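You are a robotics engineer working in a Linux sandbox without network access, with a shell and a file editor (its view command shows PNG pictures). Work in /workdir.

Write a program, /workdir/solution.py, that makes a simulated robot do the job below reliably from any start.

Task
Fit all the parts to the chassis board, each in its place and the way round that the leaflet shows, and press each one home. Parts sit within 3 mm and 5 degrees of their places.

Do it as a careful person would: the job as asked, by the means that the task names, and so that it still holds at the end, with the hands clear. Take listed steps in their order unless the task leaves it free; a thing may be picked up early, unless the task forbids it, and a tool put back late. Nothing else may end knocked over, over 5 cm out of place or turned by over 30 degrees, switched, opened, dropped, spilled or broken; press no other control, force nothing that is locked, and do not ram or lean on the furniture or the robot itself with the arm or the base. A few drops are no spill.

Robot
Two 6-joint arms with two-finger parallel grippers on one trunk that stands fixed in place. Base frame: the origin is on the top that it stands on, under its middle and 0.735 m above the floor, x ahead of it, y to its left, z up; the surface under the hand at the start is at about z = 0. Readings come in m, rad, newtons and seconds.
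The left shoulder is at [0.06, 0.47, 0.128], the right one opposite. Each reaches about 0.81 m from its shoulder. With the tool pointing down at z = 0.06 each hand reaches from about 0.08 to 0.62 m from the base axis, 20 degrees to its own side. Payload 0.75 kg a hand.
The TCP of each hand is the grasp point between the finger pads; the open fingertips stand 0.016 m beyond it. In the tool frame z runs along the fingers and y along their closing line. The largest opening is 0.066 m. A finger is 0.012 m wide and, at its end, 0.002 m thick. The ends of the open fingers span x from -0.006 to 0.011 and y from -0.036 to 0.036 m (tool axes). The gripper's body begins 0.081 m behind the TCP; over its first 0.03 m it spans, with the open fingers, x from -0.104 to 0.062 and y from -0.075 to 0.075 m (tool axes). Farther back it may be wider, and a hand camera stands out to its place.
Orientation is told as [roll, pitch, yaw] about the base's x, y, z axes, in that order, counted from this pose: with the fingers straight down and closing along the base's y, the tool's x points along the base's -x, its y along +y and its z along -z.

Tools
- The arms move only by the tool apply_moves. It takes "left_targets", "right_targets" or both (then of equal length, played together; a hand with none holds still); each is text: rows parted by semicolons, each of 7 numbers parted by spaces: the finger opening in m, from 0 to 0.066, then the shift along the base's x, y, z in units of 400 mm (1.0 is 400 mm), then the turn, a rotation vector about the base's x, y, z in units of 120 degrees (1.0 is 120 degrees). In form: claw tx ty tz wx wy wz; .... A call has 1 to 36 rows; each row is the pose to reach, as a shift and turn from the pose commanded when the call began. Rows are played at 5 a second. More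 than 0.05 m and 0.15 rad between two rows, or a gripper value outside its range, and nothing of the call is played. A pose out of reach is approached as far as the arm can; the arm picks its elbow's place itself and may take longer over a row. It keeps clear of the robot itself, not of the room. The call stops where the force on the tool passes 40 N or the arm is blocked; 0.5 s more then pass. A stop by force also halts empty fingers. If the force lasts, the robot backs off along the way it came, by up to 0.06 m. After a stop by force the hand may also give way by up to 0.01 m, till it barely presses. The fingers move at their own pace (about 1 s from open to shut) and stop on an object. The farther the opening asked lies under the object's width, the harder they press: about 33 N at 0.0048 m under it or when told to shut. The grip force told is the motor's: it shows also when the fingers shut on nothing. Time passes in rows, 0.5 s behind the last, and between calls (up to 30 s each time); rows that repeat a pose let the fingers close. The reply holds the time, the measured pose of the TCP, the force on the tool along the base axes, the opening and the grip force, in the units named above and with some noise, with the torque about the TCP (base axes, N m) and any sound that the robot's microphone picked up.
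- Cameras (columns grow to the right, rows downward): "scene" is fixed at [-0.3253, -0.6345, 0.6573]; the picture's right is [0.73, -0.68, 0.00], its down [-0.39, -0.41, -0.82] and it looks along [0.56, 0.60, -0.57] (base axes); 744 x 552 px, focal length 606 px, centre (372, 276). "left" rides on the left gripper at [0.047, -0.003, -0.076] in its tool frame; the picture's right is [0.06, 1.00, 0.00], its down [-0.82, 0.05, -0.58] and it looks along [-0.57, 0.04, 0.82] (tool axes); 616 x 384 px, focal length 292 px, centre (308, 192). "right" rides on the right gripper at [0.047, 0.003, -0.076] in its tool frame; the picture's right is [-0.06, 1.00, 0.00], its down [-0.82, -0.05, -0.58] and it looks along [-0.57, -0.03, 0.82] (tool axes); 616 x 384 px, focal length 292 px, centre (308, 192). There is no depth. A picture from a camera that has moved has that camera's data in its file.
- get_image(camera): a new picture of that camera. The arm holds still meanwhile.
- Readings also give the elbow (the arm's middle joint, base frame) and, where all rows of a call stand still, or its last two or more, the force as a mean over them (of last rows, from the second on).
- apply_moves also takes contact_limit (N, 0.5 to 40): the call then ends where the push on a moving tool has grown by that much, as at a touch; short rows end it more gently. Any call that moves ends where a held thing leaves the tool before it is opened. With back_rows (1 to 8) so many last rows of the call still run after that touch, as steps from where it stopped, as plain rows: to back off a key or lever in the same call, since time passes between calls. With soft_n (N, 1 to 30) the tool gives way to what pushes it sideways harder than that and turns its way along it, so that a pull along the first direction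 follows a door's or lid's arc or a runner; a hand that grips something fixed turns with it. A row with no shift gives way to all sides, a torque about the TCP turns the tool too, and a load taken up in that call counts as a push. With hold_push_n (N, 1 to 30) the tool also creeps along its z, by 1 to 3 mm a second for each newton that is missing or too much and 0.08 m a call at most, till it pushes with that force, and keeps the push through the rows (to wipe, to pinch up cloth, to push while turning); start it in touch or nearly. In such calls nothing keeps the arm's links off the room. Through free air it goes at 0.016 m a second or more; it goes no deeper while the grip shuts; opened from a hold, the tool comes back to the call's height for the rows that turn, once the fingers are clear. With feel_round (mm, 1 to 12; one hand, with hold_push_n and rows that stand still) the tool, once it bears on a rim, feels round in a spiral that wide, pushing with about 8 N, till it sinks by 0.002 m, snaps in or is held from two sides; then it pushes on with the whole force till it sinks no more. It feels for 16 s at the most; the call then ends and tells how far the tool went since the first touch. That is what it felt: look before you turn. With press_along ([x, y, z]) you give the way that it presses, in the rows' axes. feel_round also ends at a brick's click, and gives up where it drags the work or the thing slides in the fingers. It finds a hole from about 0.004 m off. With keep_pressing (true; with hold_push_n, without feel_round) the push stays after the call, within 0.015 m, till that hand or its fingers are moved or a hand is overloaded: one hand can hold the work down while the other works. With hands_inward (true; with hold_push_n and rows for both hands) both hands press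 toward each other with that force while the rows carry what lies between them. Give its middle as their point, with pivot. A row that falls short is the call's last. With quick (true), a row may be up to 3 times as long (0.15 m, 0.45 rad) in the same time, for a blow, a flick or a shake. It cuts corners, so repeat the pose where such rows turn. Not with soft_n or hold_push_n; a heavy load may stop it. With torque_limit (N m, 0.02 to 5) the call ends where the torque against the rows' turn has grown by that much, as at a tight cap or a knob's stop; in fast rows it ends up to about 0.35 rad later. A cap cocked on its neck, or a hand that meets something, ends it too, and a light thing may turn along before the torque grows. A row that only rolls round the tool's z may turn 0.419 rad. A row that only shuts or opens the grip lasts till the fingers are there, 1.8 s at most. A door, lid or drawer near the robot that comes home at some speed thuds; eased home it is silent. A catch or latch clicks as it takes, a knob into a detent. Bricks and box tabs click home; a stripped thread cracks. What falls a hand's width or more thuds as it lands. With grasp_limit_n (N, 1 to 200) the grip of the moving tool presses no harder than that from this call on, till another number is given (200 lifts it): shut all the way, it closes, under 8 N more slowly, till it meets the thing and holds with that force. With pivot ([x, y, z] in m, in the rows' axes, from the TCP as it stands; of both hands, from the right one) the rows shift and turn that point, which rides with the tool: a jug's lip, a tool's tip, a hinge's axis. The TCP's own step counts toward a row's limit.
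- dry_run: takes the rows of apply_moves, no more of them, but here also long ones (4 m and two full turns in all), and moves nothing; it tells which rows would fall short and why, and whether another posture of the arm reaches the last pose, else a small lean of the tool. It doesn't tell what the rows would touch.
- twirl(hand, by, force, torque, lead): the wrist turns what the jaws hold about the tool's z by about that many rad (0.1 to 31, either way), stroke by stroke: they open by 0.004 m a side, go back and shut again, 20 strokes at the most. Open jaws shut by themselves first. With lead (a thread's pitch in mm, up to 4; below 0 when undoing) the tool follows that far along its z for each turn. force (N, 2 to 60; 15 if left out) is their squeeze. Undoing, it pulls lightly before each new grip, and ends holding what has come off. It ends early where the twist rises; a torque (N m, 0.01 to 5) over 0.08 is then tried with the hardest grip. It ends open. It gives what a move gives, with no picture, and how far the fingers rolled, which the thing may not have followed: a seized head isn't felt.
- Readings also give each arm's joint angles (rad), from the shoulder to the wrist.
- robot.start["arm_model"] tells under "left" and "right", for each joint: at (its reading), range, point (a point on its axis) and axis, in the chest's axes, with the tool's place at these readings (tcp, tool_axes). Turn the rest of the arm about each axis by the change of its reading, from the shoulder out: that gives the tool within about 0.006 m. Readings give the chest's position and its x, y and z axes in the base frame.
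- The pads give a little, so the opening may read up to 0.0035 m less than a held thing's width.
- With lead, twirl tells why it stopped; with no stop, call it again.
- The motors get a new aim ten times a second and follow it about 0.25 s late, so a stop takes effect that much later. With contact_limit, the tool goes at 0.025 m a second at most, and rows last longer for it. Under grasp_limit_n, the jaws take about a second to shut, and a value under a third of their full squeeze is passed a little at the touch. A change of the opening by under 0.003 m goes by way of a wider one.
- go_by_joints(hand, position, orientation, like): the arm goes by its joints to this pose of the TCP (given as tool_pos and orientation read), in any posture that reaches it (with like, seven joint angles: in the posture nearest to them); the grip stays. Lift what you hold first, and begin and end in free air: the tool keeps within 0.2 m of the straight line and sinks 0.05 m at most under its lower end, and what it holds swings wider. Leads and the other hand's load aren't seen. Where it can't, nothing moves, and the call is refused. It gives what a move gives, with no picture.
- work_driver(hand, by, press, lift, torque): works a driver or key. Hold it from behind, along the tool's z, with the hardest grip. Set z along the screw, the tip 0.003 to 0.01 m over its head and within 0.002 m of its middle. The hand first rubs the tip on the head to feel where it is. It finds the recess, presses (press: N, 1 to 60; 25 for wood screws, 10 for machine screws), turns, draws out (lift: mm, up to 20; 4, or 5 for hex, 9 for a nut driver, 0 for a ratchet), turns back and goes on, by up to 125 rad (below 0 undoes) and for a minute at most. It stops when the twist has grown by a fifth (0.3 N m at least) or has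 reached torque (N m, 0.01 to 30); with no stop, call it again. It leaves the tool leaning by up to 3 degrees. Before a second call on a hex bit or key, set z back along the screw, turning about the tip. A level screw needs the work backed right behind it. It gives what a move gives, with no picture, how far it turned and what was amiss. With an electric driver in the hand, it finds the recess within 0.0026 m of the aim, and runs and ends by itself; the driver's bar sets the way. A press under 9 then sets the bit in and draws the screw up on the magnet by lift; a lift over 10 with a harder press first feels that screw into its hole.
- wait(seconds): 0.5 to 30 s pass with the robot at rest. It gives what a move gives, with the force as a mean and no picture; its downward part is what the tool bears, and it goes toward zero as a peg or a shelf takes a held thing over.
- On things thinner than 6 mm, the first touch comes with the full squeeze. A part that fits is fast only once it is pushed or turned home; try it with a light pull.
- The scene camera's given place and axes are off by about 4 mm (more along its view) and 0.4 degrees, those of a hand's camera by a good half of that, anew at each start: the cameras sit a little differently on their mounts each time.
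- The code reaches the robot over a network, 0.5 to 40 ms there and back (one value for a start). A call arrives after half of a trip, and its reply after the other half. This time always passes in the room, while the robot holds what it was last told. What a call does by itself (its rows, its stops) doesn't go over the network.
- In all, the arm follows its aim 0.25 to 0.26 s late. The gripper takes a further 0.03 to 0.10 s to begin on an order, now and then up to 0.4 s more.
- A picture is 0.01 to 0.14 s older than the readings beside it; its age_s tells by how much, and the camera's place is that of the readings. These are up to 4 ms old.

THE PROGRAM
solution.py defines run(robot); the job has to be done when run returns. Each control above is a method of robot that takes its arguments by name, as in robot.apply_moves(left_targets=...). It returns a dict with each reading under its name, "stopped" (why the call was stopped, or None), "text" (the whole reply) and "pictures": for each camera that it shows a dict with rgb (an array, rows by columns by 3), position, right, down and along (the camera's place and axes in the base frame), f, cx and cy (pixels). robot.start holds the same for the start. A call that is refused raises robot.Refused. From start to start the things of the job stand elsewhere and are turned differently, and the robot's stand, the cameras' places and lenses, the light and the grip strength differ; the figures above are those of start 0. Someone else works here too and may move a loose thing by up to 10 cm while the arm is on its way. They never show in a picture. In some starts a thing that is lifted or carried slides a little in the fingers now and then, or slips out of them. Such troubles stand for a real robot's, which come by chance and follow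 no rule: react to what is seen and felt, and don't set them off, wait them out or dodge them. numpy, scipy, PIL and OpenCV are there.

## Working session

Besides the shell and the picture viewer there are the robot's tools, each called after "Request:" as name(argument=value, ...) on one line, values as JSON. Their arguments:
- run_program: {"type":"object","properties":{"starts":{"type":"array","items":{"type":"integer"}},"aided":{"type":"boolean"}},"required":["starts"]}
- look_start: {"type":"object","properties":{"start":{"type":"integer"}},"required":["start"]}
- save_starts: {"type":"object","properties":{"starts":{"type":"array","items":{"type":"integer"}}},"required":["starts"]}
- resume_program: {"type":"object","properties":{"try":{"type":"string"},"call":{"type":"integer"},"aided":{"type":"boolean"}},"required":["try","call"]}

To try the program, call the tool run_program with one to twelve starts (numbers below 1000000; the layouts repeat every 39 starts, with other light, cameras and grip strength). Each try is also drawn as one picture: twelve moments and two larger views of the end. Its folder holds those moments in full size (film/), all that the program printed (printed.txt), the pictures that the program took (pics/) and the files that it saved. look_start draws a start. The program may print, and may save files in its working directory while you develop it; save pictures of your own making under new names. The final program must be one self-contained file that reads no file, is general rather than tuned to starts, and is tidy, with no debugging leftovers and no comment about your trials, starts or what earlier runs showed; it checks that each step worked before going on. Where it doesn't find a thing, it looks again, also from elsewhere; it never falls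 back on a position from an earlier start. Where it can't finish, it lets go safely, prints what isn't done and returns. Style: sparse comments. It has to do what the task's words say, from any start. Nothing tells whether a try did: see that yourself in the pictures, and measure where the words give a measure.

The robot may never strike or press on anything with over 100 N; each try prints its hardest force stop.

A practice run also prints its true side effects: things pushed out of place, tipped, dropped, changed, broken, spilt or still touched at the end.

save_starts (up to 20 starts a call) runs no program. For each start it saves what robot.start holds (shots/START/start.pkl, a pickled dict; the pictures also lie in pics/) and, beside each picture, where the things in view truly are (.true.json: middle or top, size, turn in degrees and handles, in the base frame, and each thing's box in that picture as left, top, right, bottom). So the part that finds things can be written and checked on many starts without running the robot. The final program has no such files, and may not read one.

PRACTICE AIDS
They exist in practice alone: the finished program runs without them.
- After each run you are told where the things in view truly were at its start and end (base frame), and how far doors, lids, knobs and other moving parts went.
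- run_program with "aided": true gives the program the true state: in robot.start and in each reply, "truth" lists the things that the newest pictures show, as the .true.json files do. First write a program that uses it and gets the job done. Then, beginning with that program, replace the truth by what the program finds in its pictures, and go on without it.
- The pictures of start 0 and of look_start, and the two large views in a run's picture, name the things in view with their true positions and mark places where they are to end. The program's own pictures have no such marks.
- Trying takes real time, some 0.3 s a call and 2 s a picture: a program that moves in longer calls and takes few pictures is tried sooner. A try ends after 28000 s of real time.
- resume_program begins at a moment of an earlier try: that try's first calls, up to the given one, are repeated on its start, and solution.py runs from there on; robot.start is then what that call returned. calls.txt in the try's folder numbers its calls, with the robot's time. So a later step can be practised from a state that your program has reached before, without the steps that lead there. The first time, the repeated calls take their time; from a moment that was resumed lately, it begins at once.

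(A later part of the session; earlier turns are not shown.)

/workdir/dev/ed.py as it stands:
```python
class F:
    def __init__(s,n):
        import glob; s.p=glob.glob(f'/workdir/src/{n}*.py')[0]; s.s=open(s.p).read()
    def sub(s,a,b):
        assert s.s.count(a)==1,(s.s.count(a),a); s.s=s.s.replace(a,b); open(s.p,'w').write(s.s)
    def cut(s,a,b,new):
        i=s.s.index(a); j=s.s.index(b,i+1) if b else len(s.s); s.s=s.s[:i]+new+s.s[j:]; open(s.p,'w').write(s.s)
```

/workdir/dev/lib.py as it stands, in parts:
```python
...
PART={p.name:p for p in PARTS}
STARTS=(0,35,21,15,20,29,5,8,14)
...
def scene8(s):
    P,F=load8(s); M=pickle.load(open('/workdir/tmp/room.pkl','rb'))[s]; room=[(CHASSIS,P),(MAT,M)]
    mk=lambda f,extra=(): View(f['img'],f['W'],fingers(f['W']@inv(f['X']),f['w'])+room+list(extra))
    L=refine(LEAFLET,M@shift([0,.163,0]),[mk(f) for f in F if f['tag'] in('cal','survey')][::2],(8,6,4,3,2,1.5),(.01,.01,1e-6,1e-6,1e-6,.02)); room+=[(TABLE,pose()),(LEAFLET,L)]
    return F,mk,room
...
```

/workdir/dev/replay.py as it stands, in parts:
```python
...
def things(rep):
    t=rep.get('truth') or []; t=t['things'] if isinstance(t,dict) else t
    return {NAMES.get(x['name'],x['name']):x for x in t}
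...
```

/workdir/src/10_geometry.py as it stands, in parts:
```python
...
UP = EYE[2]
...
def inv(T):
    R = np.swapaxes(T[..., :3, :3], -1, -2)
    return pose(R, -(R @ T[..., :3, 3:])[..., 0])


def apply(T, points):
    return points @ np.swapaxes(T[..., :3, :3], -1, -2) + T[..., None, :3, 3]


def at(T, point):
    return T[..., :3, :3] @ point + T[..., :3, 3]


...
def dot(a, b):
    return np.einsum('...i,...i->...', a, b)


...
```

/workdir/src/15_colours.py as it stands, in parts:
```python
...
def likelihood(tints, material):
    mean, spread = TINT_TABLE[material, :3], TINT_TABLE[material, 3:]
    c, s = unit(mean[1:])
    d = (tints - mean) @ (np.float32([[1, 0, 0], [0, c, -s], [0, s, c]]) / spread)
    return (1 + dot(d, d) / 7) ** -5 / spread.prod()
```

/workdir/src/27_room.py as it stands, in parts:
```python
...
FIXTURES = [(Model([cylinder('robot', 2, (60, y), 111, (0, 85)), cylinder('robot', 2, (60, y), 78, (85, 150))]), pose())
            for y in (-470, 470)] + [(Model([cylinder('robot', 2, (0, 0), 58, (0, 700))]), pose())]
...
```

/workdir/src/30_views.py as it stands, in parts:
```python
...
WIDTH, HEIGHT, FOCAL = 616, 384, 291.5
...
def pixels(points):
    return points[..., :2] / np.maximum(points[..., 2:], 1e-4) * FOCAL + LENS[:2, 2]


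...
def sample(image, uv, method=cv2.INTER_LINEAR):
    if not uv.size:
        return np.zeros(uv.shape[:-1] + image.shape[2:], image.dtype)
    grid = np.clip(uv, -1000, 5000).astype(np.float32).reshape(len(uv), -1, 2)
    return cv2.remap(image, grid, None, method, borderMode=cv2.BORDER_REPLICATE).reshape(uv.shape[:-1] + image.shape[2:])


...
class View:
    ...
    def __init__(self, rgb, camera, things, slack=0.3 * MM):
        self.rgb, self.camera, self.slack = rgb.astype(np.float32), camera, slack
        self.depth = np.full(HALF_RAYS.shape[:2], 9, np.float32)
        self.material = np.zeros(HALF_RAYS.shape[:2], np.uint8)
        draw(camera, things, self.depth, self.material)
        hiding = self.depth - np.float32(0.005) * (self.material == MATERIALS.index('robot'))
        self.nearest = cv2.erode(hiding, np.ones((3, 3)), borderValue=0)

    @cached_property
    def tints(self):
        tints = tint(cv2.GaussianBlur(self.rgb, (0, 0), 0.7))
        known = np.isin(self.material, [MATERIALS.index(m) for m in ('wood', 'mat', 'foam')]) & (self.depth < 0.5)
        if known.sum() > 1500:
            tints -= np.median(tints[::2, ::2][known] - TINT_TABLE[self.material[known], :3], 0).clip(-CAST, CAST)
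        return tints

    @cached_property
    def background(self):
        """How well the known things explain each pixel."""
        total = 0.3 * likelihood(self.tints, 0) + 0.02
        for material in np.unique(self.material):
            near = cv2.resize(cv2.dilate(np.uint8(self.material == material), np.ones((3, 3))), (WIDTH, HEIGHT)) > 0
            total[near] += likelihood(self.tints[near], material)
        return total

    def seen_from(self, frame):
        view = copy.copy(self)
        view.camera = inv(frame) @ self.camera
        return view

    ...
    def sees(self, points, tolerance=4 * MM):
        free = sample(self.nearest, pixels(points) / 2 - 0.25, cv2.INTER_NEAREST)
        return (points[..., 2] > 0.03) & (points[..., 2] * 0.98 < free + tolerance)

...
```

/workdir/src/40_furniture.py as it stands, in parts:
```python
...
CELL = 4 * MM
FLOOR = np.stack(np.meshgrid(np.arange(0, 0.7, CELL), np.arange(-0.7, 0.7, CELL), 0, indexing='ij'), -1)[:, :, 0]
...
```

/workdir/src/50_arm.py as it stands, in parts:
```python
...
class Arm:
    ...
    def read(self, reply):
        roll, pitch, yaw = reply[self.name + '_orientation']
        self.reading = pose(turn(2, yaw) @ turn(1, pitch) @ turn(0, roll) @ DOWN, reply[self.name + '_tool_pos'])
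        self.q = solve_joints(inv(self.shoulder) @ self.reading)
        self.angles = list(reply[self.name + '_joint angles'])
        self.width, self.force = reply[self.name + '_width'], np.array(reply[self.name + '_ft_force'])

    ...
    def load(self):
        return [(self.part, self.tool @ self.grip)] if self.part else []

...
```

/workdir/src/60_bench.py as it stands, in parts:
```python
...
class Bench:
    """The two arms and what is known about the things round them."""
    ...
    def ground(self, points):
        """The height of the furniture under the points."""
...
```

```bash
cd /workdir && cat > tmp/e.py <<'E'
exec(open('dev/ed.py').read())
f=F('30')
f.sub('''    def seen_from(self, frame):''','''    @cached_property
    def oddness(self):
        """From 0 to 1, how sure it is that a pixel shows something other than the known things."""
        chance = 0.3 * likelihood(self.tints, 0) + 0.02
        rims = cv2.morphologyEx(self.material, cv2.MORPH_GRADIENT, np.ones((5, 5)))
        rims = cv2.resize(rims, (WIDTH, HEIGHT), interpolation=cv2.INTER_NEAREST) > 0
        ruffle = cv2.morphologyEx(self.tints[..., 0], cv2.MORPH_GRADIENT, np.ones((3, 3))) * ~rims
        odd = np.maximum(chance / self.background, np.clip(ruffle / 0.15 - 1, 0, 1))
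        return cv2.morphologyEx(cv2.medianBlur(np.float32(odd), 3), cv2.MORPH_CLOSE, np.ones((9, 9)))

    def seen_from(self, frame):''')
E
python3 tmp/e.py; cat > dev/t13.py <<'E'
exec(open('/workdir/dev/lib.py').read())
from multiprocessing import Pool
ALL=pickle.load(open('/workdir/tmp/poses.pkl','rb'))
def odd_map(views,points):
    total,weight=0,1e-6
    for v in views:
        local=apply(inv(v.camera),points); w=v.sees(local)/dot(local,local)
        total,weight=total+w*sample(v.oddness,pixels(local)),weight+w
    return total/(weight+3),weight
def job(s):
    F,mk,room=scene8(s); b=Bench.__new__(Bench); b.chassis,b.mat,b.leaflet=room[0][1],room[1][1],room[3][1]
    t=time.time(); V=[mk(f,FIXTURES) for f in F if f['tag'] in('survey',)]+[mk(f,FIXTURES) for f in F if f['tag']=='cal'][::3]
    P=FLOOR+(b.ground(FLOOR)+.005)[...,None]*UP; m,w=odd_map(V,P); print(s,len(V),time.time()-t)
    im=cv2.resize(np.uint8(np.dstack([m*255,m*255,np.maximum(m,(w<12)*.4)*255])),None,fx=2,fy=2,interpolation=0)
    for n,T in ALL[s].items():
        c=at(T,PART[n].centre); cv2.circle(im,(int((c[1]+.7)/CELL*2+1),int(c[0]/CELL*2+1)),2,(0,0,255),-1)
    return im[::-1,::-1]
if __name__=='__main__':
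    T=Pool(2).map(job,STARTS[1:],1); cv2.imwrite('/workdir/tmp/m.png',np.vstack([np.hstack(T[i:i+2]) for i in range(0,8,2)]))
E
python3 dev/t13.py
```

```text
35 21 1.9247913360595703
15 21 1.4986364841461182
29 21 1.6744680404663086
8 21 1.8850681781768799
```

View /workdir/tmp/m.png

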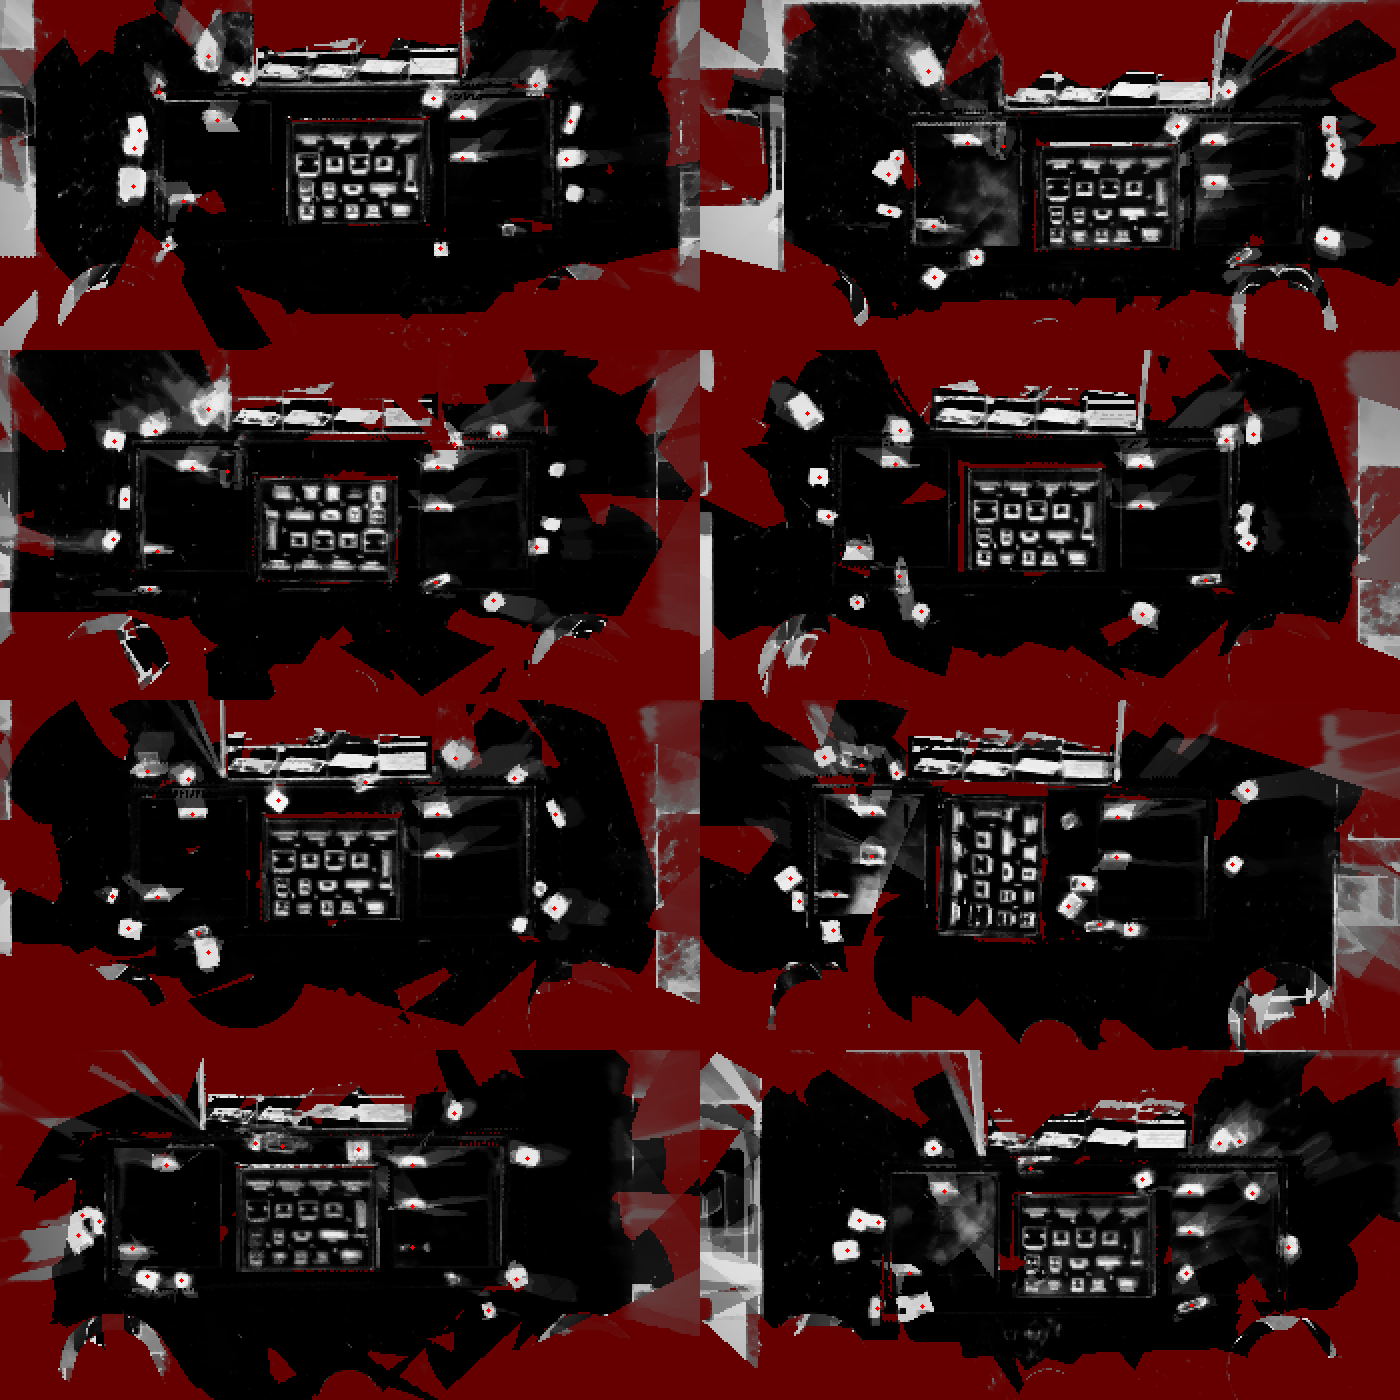

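```bash
cd /workdir && wc -l src/*.py
```

```text
  156 src/10_geometry.py
   51 src/15_colours.py
  140 src/20_solids.py
   75 src/25_parts.py
   50 src/27_room.py
  156 src/30_views.py
  175 src/35_search.py
   59 src/40_furniture.py
  193 src/50_arm.py
  203 src/55_grips.py
  269 src/60_bench.py
   18 src/65_survey.py
  170 src/70_steps.py
   78 src/75_seating.py
   43 src/80_job.py
 1836 total
```

```bash
cd /workdir && cat src/10_geometry.py src/27_room.py src/30_views.py
```

```text
"""Fits the eighteen parts of a television chassis with two arms and their hand cameras.

The arms calibrate themselves on the printed board. Parts are found by fitting solid models to
several pictures, passed between the hands until one can set them in, pressed home and checked.
"""
import copy
import itertools
from functools import cached_property, lru_cache

import cv2
import numpy as np
from scipy import ndimage
from scipy.sparse.csgraph import dijkstra
from scipy.spatial import ConvexHull, cKDTree
from scipy.spatial.transform import Rotation

MM = 0.001
EYE = np.eye(3)
UP = EYE[2]


# ---------------------------------------------------------------- poses and kinematics

def pose(R=EYE, p=(0, 0, 0)):
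    R, p = np.asarray(R), np.asarray(p)
    T = np.zeros(np.broadcast_shapes(R.shape[:-2], p.shape[:-1]) + (4, 4))
    T[..., :3, :3], T[..., :3, 3], T[..., 3, 3] = R, p, 1
    return T


def shift(p):
    return pose(EYE, p)


def inv(T):
    R = np.swapaxes(T[..., :3, :3], -1, -2)
    return pose(R, -(R @ T[..., :3, 3:])[..., 0])


def apply(T, points):
    return points @ np.swapaxes(T[..., :3, :3], -1, -2) + T[..., None, :3, 3]


def at(T, point):
    return T[..., :3, :3] @ point + T[..., :3, 3]


def norm(v):
    return np.sqrt(dot(v, v))


def dot(a, b):
    return np.einsum('...i,...i->...', a, b)


def unit(v):
    v = np.asarray(v, float)
    return v / (norm(v)[..., None] + 1e-12)


def turn(axis, angle):
    R = np.zeros(np.shape(angle) + (3, 3))
    i, j = (axis + 1) % 3, (axis + 2) % 3
    R[..., axis, axis] = 1
    R[..., i, i] = R[..., j, j] = np.cos(angle)
    R[..., j, i] = np.sin(angle)
    R[..., i, j] = -R[..., j, i]
    return R


def rotation(vector):
    return Rotation.from_rotvec(vector).as_matrix()


def exp6(v):
    return pose(rotation(v[..., 3:]), v[..., :3])


def log6(T):
    return np.concatenate([T[..., :3, 3], Rotation.from_matrix(T[..., :3, :3]).as_rotvec()], -1)


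def angle_between(A, B):
    trace = (A[..., :3, :3] * B[..., :3, :3]).sum((-1, -2))
    return np.arccos(np.clip((trace - 1) / 2, -1, 1))


def about(point, T):
    return shift(point) @ T @ shift(-np.asarray(point))


def straight(A, B, length, angle):
    """Poses that lead from A to B in steps no greater than these."""
    way = log6(inv(A) @ B)
    count = int(max(norm(way[:3]) / length, norm(way[3:]) / angle)) + 1
    return list(A @ exp6(np.arange(1, count + 1)[:, None] / count * way))


def sphere_points(n):
    k = np.arange(n) + 0.5
    z, a = 1 - 2 * k / n, np.pi * (1 + 5 ** 0.5) * k
    return np.c_[np.sqrt(1 - z * z) * np.cos(a), np.sqrt(1 - z * z) * np.sin(a), z]


def facing(direction, roll):
    x, y, z = np.moveaxis(direction, -1, 0)
    return turn(2, np.arctan2(y, x)) @ turn(1, np.arccos(np.clip(z, -1, 1))) @ turn(2, roll)


DOWN = np.diag([-1.0, 1, -1])
LINK_TO_TOOL = turn(1, np.pi / 2)
UPPER_ARM, FOREARM, HAND_LENGTH = np.array([0.05955, 0, 0.3]), 0.3, 0.1998
JOINT_LOW = np.array([-3.0, -1.75, -1.09, -2.95, 0.3, -2.98])
JOINT_HIGH = np.array([3.0, 1.19, 1.47, 2.95, 2.13, 2.98])
LINK_MASSES = (0.79, 0.32, 0.41, 0.115, 0.70)


def chain(q):
    """Joint axes, points on them and the tool's pose, all seen from the shoulder."""
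    waist = turn(2, q[..., 0])
    upper = waist @ turn(1, q[..., 1])
    fore = upper @ turn(1, q[..., 2]) @ turn(0, q[..., 3])
    hand = fore @ turn(1, q[..., 4]) @ turn(0, q[..., 5])
    elbow = upper @ UPPER_ARM
    wrist = elbow + FOREARM * fore[..., 0]
    axes = [waist[..., 2], waist[..., 1], waist[..., 1], fore[..., 0], fore[..., 1], hand[..., 0]]
    points = [0 * elbow, 0 * elbow, elbow, elbow, wrist, wrist]
    tool = pose(hand @ LINK_TO_TOOL, wrist + HAND_LENGTH * hand[..., 0])
    return np.stack(axes, -2), np.stack(points, -2), tool


def solve_joints(T):
    wrist = T[..., :3, 3] - HAND_LENGTH * T[..., :3, 2]
    d, upper = norm(wrist), norm(UPPER_ARM)
    waist, rise = np.arctan2(wrist[..., 1], wrist[..., 0]), np.arcsin(wrist[..., 2] / d)
    above = np.arccos(np.clip((upper ** 2 + d * d - FOREARM ** 2) / (2 * upper * d), -1, 1))
    below = np.arccos(np.clip((FOREARM ** 2 + d * d - upper ** 2) / (2 * FOREARM * d), -1, 1))
    shoulder = np.arctan2(UPPER_ARM[2], UPPER_ARM[0]) - rise - above
    M = np.swapaxes(turn(2, waist) @ turn(1, below - rise), -1, -2) @ T[..., :3, :3] @ LINK_TO_TOOL.T
    return np.stack([waist, shoulder, below - rise - shoulder, np.arctan2(M[..., 1, 0], -M[..., 2, 0]),
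                     np.arccos(np.clip(M[..., 0, 0], -1, 1)), np.arctan2(M[..., 0, 1], M[..., 0, 2])], -1)


def joint_room(q):
    return np.minimum(q - JOINT_LOW, JOINT_HIGH - q).min(-1)


def gravity_torque(q):
    axes, points, tool = chain(q)
    elbow, wrist = points[2], points[4]
    centres = [0.68 * elbow, elbow + 0.35 * (wrist - elbow), elbow + 0.84 * (wrist - elbow),
               wrist + 0.047 * tool[:3, 2], wrist + 0.115 * tool[:3, 2] - 0.024 * tool[:3, 0]]
    torque = np.zeros(6)
    for link, (mass, centre) in enumerate(zip(LINK_MASSES, centres), 2):
        torque[:link] += dot(axes, np.cross(centre - points, -9.81 * mass * UP))[:link]
    return torque


def finger(side):
    """Cross sections along the tool's z; y counts from the pad."""
    cuts = ((16, -3.5, 7, 0, 2), (-2, -8.5, 12, 0, 10), (-30, -18, 18, 3.5, 22), (-48, -24, 27, 5.5, 26), (-70, -20, 20, 6, 28))
    rings = [[(x, side * y, z) for x in (x0, x1) for y in (y0, y1)] for z, x0, x1, y0, y1 in cuts]
    return Model([Solid('robot', a + b) for a, b in zip(rings, rings[1:])], 2.5 * MM)


FINGERS = {side: finger(side) for side in (-1, 1)}
PALM = Model([box('robot', (-22, 20), 77, (-100, -70)), box('robot', (-38, 31), 32, (-100, -84)),
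              box('robot', (-38, 22), 25, (-200, -100)), box('robot', (-112, -38), 24, (-144, -88))], 8 * MM)
CAMERA_BODY = Model([box('robot', (31, 60), 14, (-94, -71))], 4 * MM)
LINKS = [Model([box('robot', (-65, 35), 45, (-30, 335))], 12 * MM), Model([box('robot', 32, 42, (-30, 330))], 12 * MM)]
FIXTURES = [(Model([cylinder('robot', 2, (60, y), 111, (0, 85)), cylinder('robot', 2, (60, y), 78, (85, 150))]), pose())
            for y in (-470, 470)] + [(Model([cylinder('robot', 2, (0, 0), 58, (0, 700))]), pose())]
BOUNDS = [(Model([box('unknown', x, y, (-50, 900))]), pose())
          for x, y in (((700, 1000), 1000), ((-400, -20), 1000), (1000, (760, 1300)), (1000, (-1300, -760)))]
TABLE = Model([box('wood', (-200, 720), 900, (-20, 0))])
POCKETS = ((-350, 92, 12, 4), (-210, 92, 4, 23), (-350, 10, 17, 7.5), (-280, 10, 17, 2), (-210, 10, 7, 2),
           (-280, -72, 14, 2), (-210, -72, 13, 2), (280, 92, 10, 2), (350, 92, 15, 2), (280, 10, 7, 2),
           (350, 10, 7, 2), (210, -72, 25, 7.5), (280, -72, 13, 2), (350, -72, 8.5, 2),
           (-280, 92, 23, 3.5), (-350, -72, 23, 3.5), (210, 92, 23, 3.5), (210, 10, 23, 3.5))
MAT = Model([*[box('pocket', (x - a, x + a), (y - b, y + b), (24, 24.1)) for x, y, a, b in POCKETS],
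             box('mat', 400, 150, (11.8, 12)), box('ply', 400, 150, (0, 11.8)),
             box('foam', (-386, -174), (-110, 130), (12, 24)), box('foam', (174, 386), (-110, 130), (12, 24))], 6 * MM)
LEAFLET = Model([Solid('paper', [(x, y, z) for x in (-205, 205) for y, z in ((0, 0), (153.5, 266), (200, 0))])], 6 * MM)
SOCKETS = ((-100, 74, 24, 4.7), (-36, 74, 24, 4.7), (28, 74, 24, 4.7), (92, 74, 24, 4.7), (104, 8, 6, 24),
           (48, -30, 26, 8.2), (84, -72, 18, 8.2), (-62, -74, 13.2, 5.2))
CHASSIS = Model([box('pcb', (-137, 129), 100, (-1.6, 0)),
                 box('rail', (-147, -137), 105, (-27, 4), 1), box('rail', (129, 139), 105, (-27, 4), 1),
                 box('rail', (-137, 129), (-103, -96), (-27, -9), 1), box('rail', (-137, 129), (96, 103), (-27, -9), 1),
                 *[box('black', (x - a, x + a), (y - b, y + b), (0, 6)) for x, y, a, b in SOCKETS]], 4 * MM)


def printed_marks(part):
    (x0, y0, _), (x1, y1, _) = at(part.seat, part.low) / MM - 1.3, at(part.seat, part.high) / MM + 1.3
    marks = [box('silk', (x - 0.5, x + 0.5), (y0, y1), (0, 0.05)) for x in (x0, x1)]
    marks += [box('silk', (x0, x1), (y - 0.5, y + 0.5), (0, 0.05)) for y in (y0, y1)]
    for solid in part.solids:
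        if MATERIALS[solid.material] == 'pin':
            centre = at(part.seat, solid.corners.mean(0))[:2] / MM
            marks += [cylinder('silk', 2, centre, 2.7, (0, 0.05)), cylinder('hole', 2, centre, 1.3, (0.05, 0.1))]
    return marks


PRINT = Model([CHASSIS.solids[0], *[mark for part in PARTS for mark in printed_marks(part)]], 3 * MM)
OUTLINE = Model([box('silk', (-137, 129), 100, (-0.1, 0)),
                 *[box('hole', (x - a, x + a), (y - b, y + b), (3, 3.1)) for x, y, a, b in SOCKETS]], 5 * MM)
BOARD_HEIGHT = 0.039


# ---------------------------------------------------------------- pictures

WIDTH, HEIGHT, FOCAL = 616, 384, 291.5
LENS = np.array([[FOCAL, 0, (WIDTH - 1) / 2], [0, FOCAL, (HEIGHT - 1) / 2], [0, 0, 1]])
CAST = np.float32([0.6, 0.14, 0.08])
HALF_RAYS = np.stack(np.meshgrid(np.arange(0.5, WIDTH, 2), np.arange(0.5, HEIGHT, 2), 1), -1)[:, :, 0] @ np.linalg.inv(LENS).T


def pixels(points):
    return points[..., :2] / np.maximum(points[..., 2:], 1e-4) * FOCAL + LENS[:2, 2]


def pixel_motion(points):
    """Derivative of the pixels by the points, in the camera's frame."""
    J = np.zeros(points.shape[:-1] + (2, 3))
    J[..., 0, 0] = J[..., 1, 1] = 1
    J[..., 2] = -points[..., :2] / points[..., 2:]
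    return J * FOCAL / points[..., 2:, None]


def sample(image, uv, method=cv2.INTER_LINEAR):
    if not uv.size:
        return np.zeros(uv.shape[:-1] + image.shape[2:], image.dtype)
    grid = np.clip(uv, -1000, 5000).astype(np.float32).reshape(len(uv), -1, 2)
    return cv2.remap(image, grid, None, method, borderMode=cv2.BORDER_REPLICATE).reshape(uv.shape[:-1] + image.shape[2:])


def draw(camera, things, depth, material):
    for model, T in things:
        M = inv(camera) @ T
        for solid in model.solids:
            corners = apply(M, solid.corners)
            uv = pixels(corners) / 2
            (x0, y0), (x1, y1) = np.clip([uv.min(0), uv.max(0) + 2], 0, [WIDTH / 2, HEIGHT / 2]).astype(int)
            if x1 > x0 and y1 > y0 and corners[:, 2].max() > 0:
                window = np.s_[y0:y1, x0:x1]
                t = solid.hit(inv(M)[:3, 3], HALF_RAYS[window].reshape(-1, 3) @ M[:3, :3]).reshape(y1 - y0, -1)
                nearer = (t < depth[window]) & (t > 0)
                depth[window][nearer], material[window][nearer] = t[nearer], solid.material


class View:
    """A picture with the depth and the material that the known things have in it."""

    def __init__(self, rgb, camera, things, slack=0.3 * MM):
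        self.rgb, self.camera, self.slack = rgb.astype(np.float32), camera, slack
        self.depth = np.full(HALF_RAYS.shape[:2], 9, np.float32)
        self.material = np.zeros(HALF_RAYS.shape[:2], np.uint8)
        draw(camera, things, self.depth, self.material)
        hiding = self.depth - np.float32(0.005) * (self.material == MATERIALS.index('robot'))
        self.nearest = cv2.erode(hiding, np.ones((3, 3)), borderValue=0)

    @cached_property
    def tints(self):
        tints = tint(cv2.GaussianBlur(self.rgb, (0, 0), 0.7))
        known = np.isin(self.material, [MATERIALS.index(m) for m in ('wood', 'mat', 'foam')]) & (self.depth < 0.5)
        if known.sum() > 1500:
            tints -= np.median(tints[::2, ::2][known] - TINT_TABLE[self.material[known], :3], 0).clip(-CAST, CAST)
        return tints

    @cached_property
    def background(self):
        """How well the known things explain each pixel."""
        total = 0.3 * likelihood(self.tints, 0) + 0.02
        for material in np.unique(self.material):
            near = cv2.resize(cv2.dilate(np.uint8(self.material == material), np.ones((3, 3))), (WIDTH, HEIGHT)) > 0
            total[near] += likelihood(self.tints[near], material)
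        return total

    @cached_property
    def oddness(self):
        """From 0 to 1, how sure it is that a pixel shows something other than the known things."""
        chance = 0.3 * likelihood(self.tints, 0) + 0.02
        rims = cv2.morphologyEx(self.material, cv2.MORPH_GRADIENT, np.ones((5, 5)))
        rims = cv2.resize(rims, (WIDTH, HEIGHT), interpolation=cv2.INTER_NEAREST) > 0
        ruffle = cv2.morphologyEx(self.tints[..., 0], cv2.MORPH_GRADIENT, np.ones((3, 3))) * ~rims
        odd = np.maximum(chance / self.background, np.clip(ruffle / 0.15 - 1, 0, 1))
        return cv2.morphologyEx(cv2.medianBlur(np.float32(odd), 3), cv2.MORPH_CLOSE, np.ones((9, 9)))

    def seen_from(self, frame):
        view = copy.copy(self)
        view.camera = inv(frame) @ self.camera
        return view

    def nudged(self, offset):
        view = copy.copy(self)
        view.camera = self.camera @ shift(offset)
        return view

    def sees(self, points, tolerance=4 * MM):
        free = sample(self.nearest, pixels(points) / 2 - 0.25, cv2.INTER_NEAREST)
        return (points[..., 2] > 0.03) & (points[..., 2] * 0.98 < free + tolerance)

    def find_edges(self, model, T, reach):
        """Searches across each edge of the model for the likeliest edge of the picture."""
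        M = inv(self.camera) @ T
        point, along, distinct, owner = model.visible_edges(inv(M)[:3, 3])
        seen = self.sees(apply(M, point))
        point, along, distinct, owner = point[seen], along[seen], distinct[seen], owner[seen]
        local = apply(M, point)
        motion = pixel_motion(local) @ M[:3, :3]
        tangent = (motion @ along[..., None])[..., 0]
        length, tangent = norm(tangent), unit(tangent)
        normal = tangent[:, ::-1] * (1, -1)
        steps = np.arange(-2 * reach - 1.5, 2 * reach + 1.6, 0.5)
        line = pixels(local)[:, None] + steps[:, None] * normal[:, None]
        profile = sum(sample(self.rgb, line + k * tangent[:, None], cv2.INTER_CUBIC) for k in (-1.5, -0.5, 0.5, 1.5)) / 4
        change = profile[:, 3:] - profile[:, :-3]
        slope = norm(change) * (change.sum(-1) * model.sheen[owner, None] >= 0)
        contrast = slope / (norm(profile[:, 3:] + profile[:, :-3]) / 2 + 40)
        before, peak, after = slope[:, :-2], slope[:, 1:-1], slope[:, 2:]
        offset = steps[1:-4] + 0.75 + 0.25 * (after - before) / np.maximum(2 * peak - before - after, 1e-6)
        strength = (contrast ** 2 / (contrast ** 2 + 0.1 ** 2))[:, 1:-1] * ((peak >= before) & (peak > after))
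        best = np.arange(len(point)), (strength * np.exp(-0.5 * (offset / reach) ** 2)).argmax(1)
        pull = (normal[:, None] @ motion)[:, 0]
        return point, pull, np.clip(offset[best], -99, 99), strength[best], length * distinct, owner


def spread(length, angle):
    return (length,) * 3 + (angle,) * 3


def refine(model, T, views, reaches=(4, 3, 2, 1.5, 1, 1), doubt=spread(0.01, 0.3)):
    return fit_edges(model, T, views, reaches, doubt)[0]


def fit_edges(model, T, views, reaches, doubt):
    """Moves the model onto the pictures' edges; the cameras shift by their slack. Pose, covariance and shifts."""
    start, shifts = T, np.zeros((len(views), 3))
    prior = 1 / np.r_[doubt, np.outer([view.slack for view in views], (1, 1, 2.5)).ravel()] ** 2
    for reach in reaches:
        rows, errors, weights = [], [], []
        for k, view in enumerate(views):
            point, pull, offset, strength, length, _ = view.nudged(shifts[k]).find_edges(model, T, reach)
            J = np.zeros((len(point), len(prior)))
            J[:, :3], J[:, 3:6] = pull, np.cross(point - model.centre, pull)
            J[:, 6 + 3 * k:9 + 3 * k] = -pull @ T[:3, :3].T @ view.camera[:3, :3]
            rows.append(J)
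            errors.append(offset)
            weights.append(strength * length / reach ** 2)
        J, error, weight = map(np.concatenate, (rows, errors, weights))
        drift = np.r_[log6(about(-model.centre, inv(start) @ T)), shifts.ravel()]
        step = 0 * drift
        for scale in (1, 0.6, 0.4):
            w = weight / (1 + ((error - J @ step) / (scale * reach)) ** 2)
            step = np.linalg.solve(J.T * w @ J + np.diag(prior), J.T * w @ error - prior * drift)
        T, shifts = T @ about(model.centre, exp6(step[:6])), shifts + step[6:].reshape(-1, 3)
    return T, np.linalg.inv(J.T * w @ J + np.diag(prior))[:6, :6], shifts


def edge_support(model, T, views):
    """The share of the model's edges that the pictures show, and their length in pixels."""
    offset, strength, length = map(np.concatenate, zip(*[v.find_edges(model, T, 1.5)[2:5] for v in views]))
    return length @ ((strength > 0.15) & (abs(offset) < 1.3)) / (length.sum() + 1), length.sum()
```

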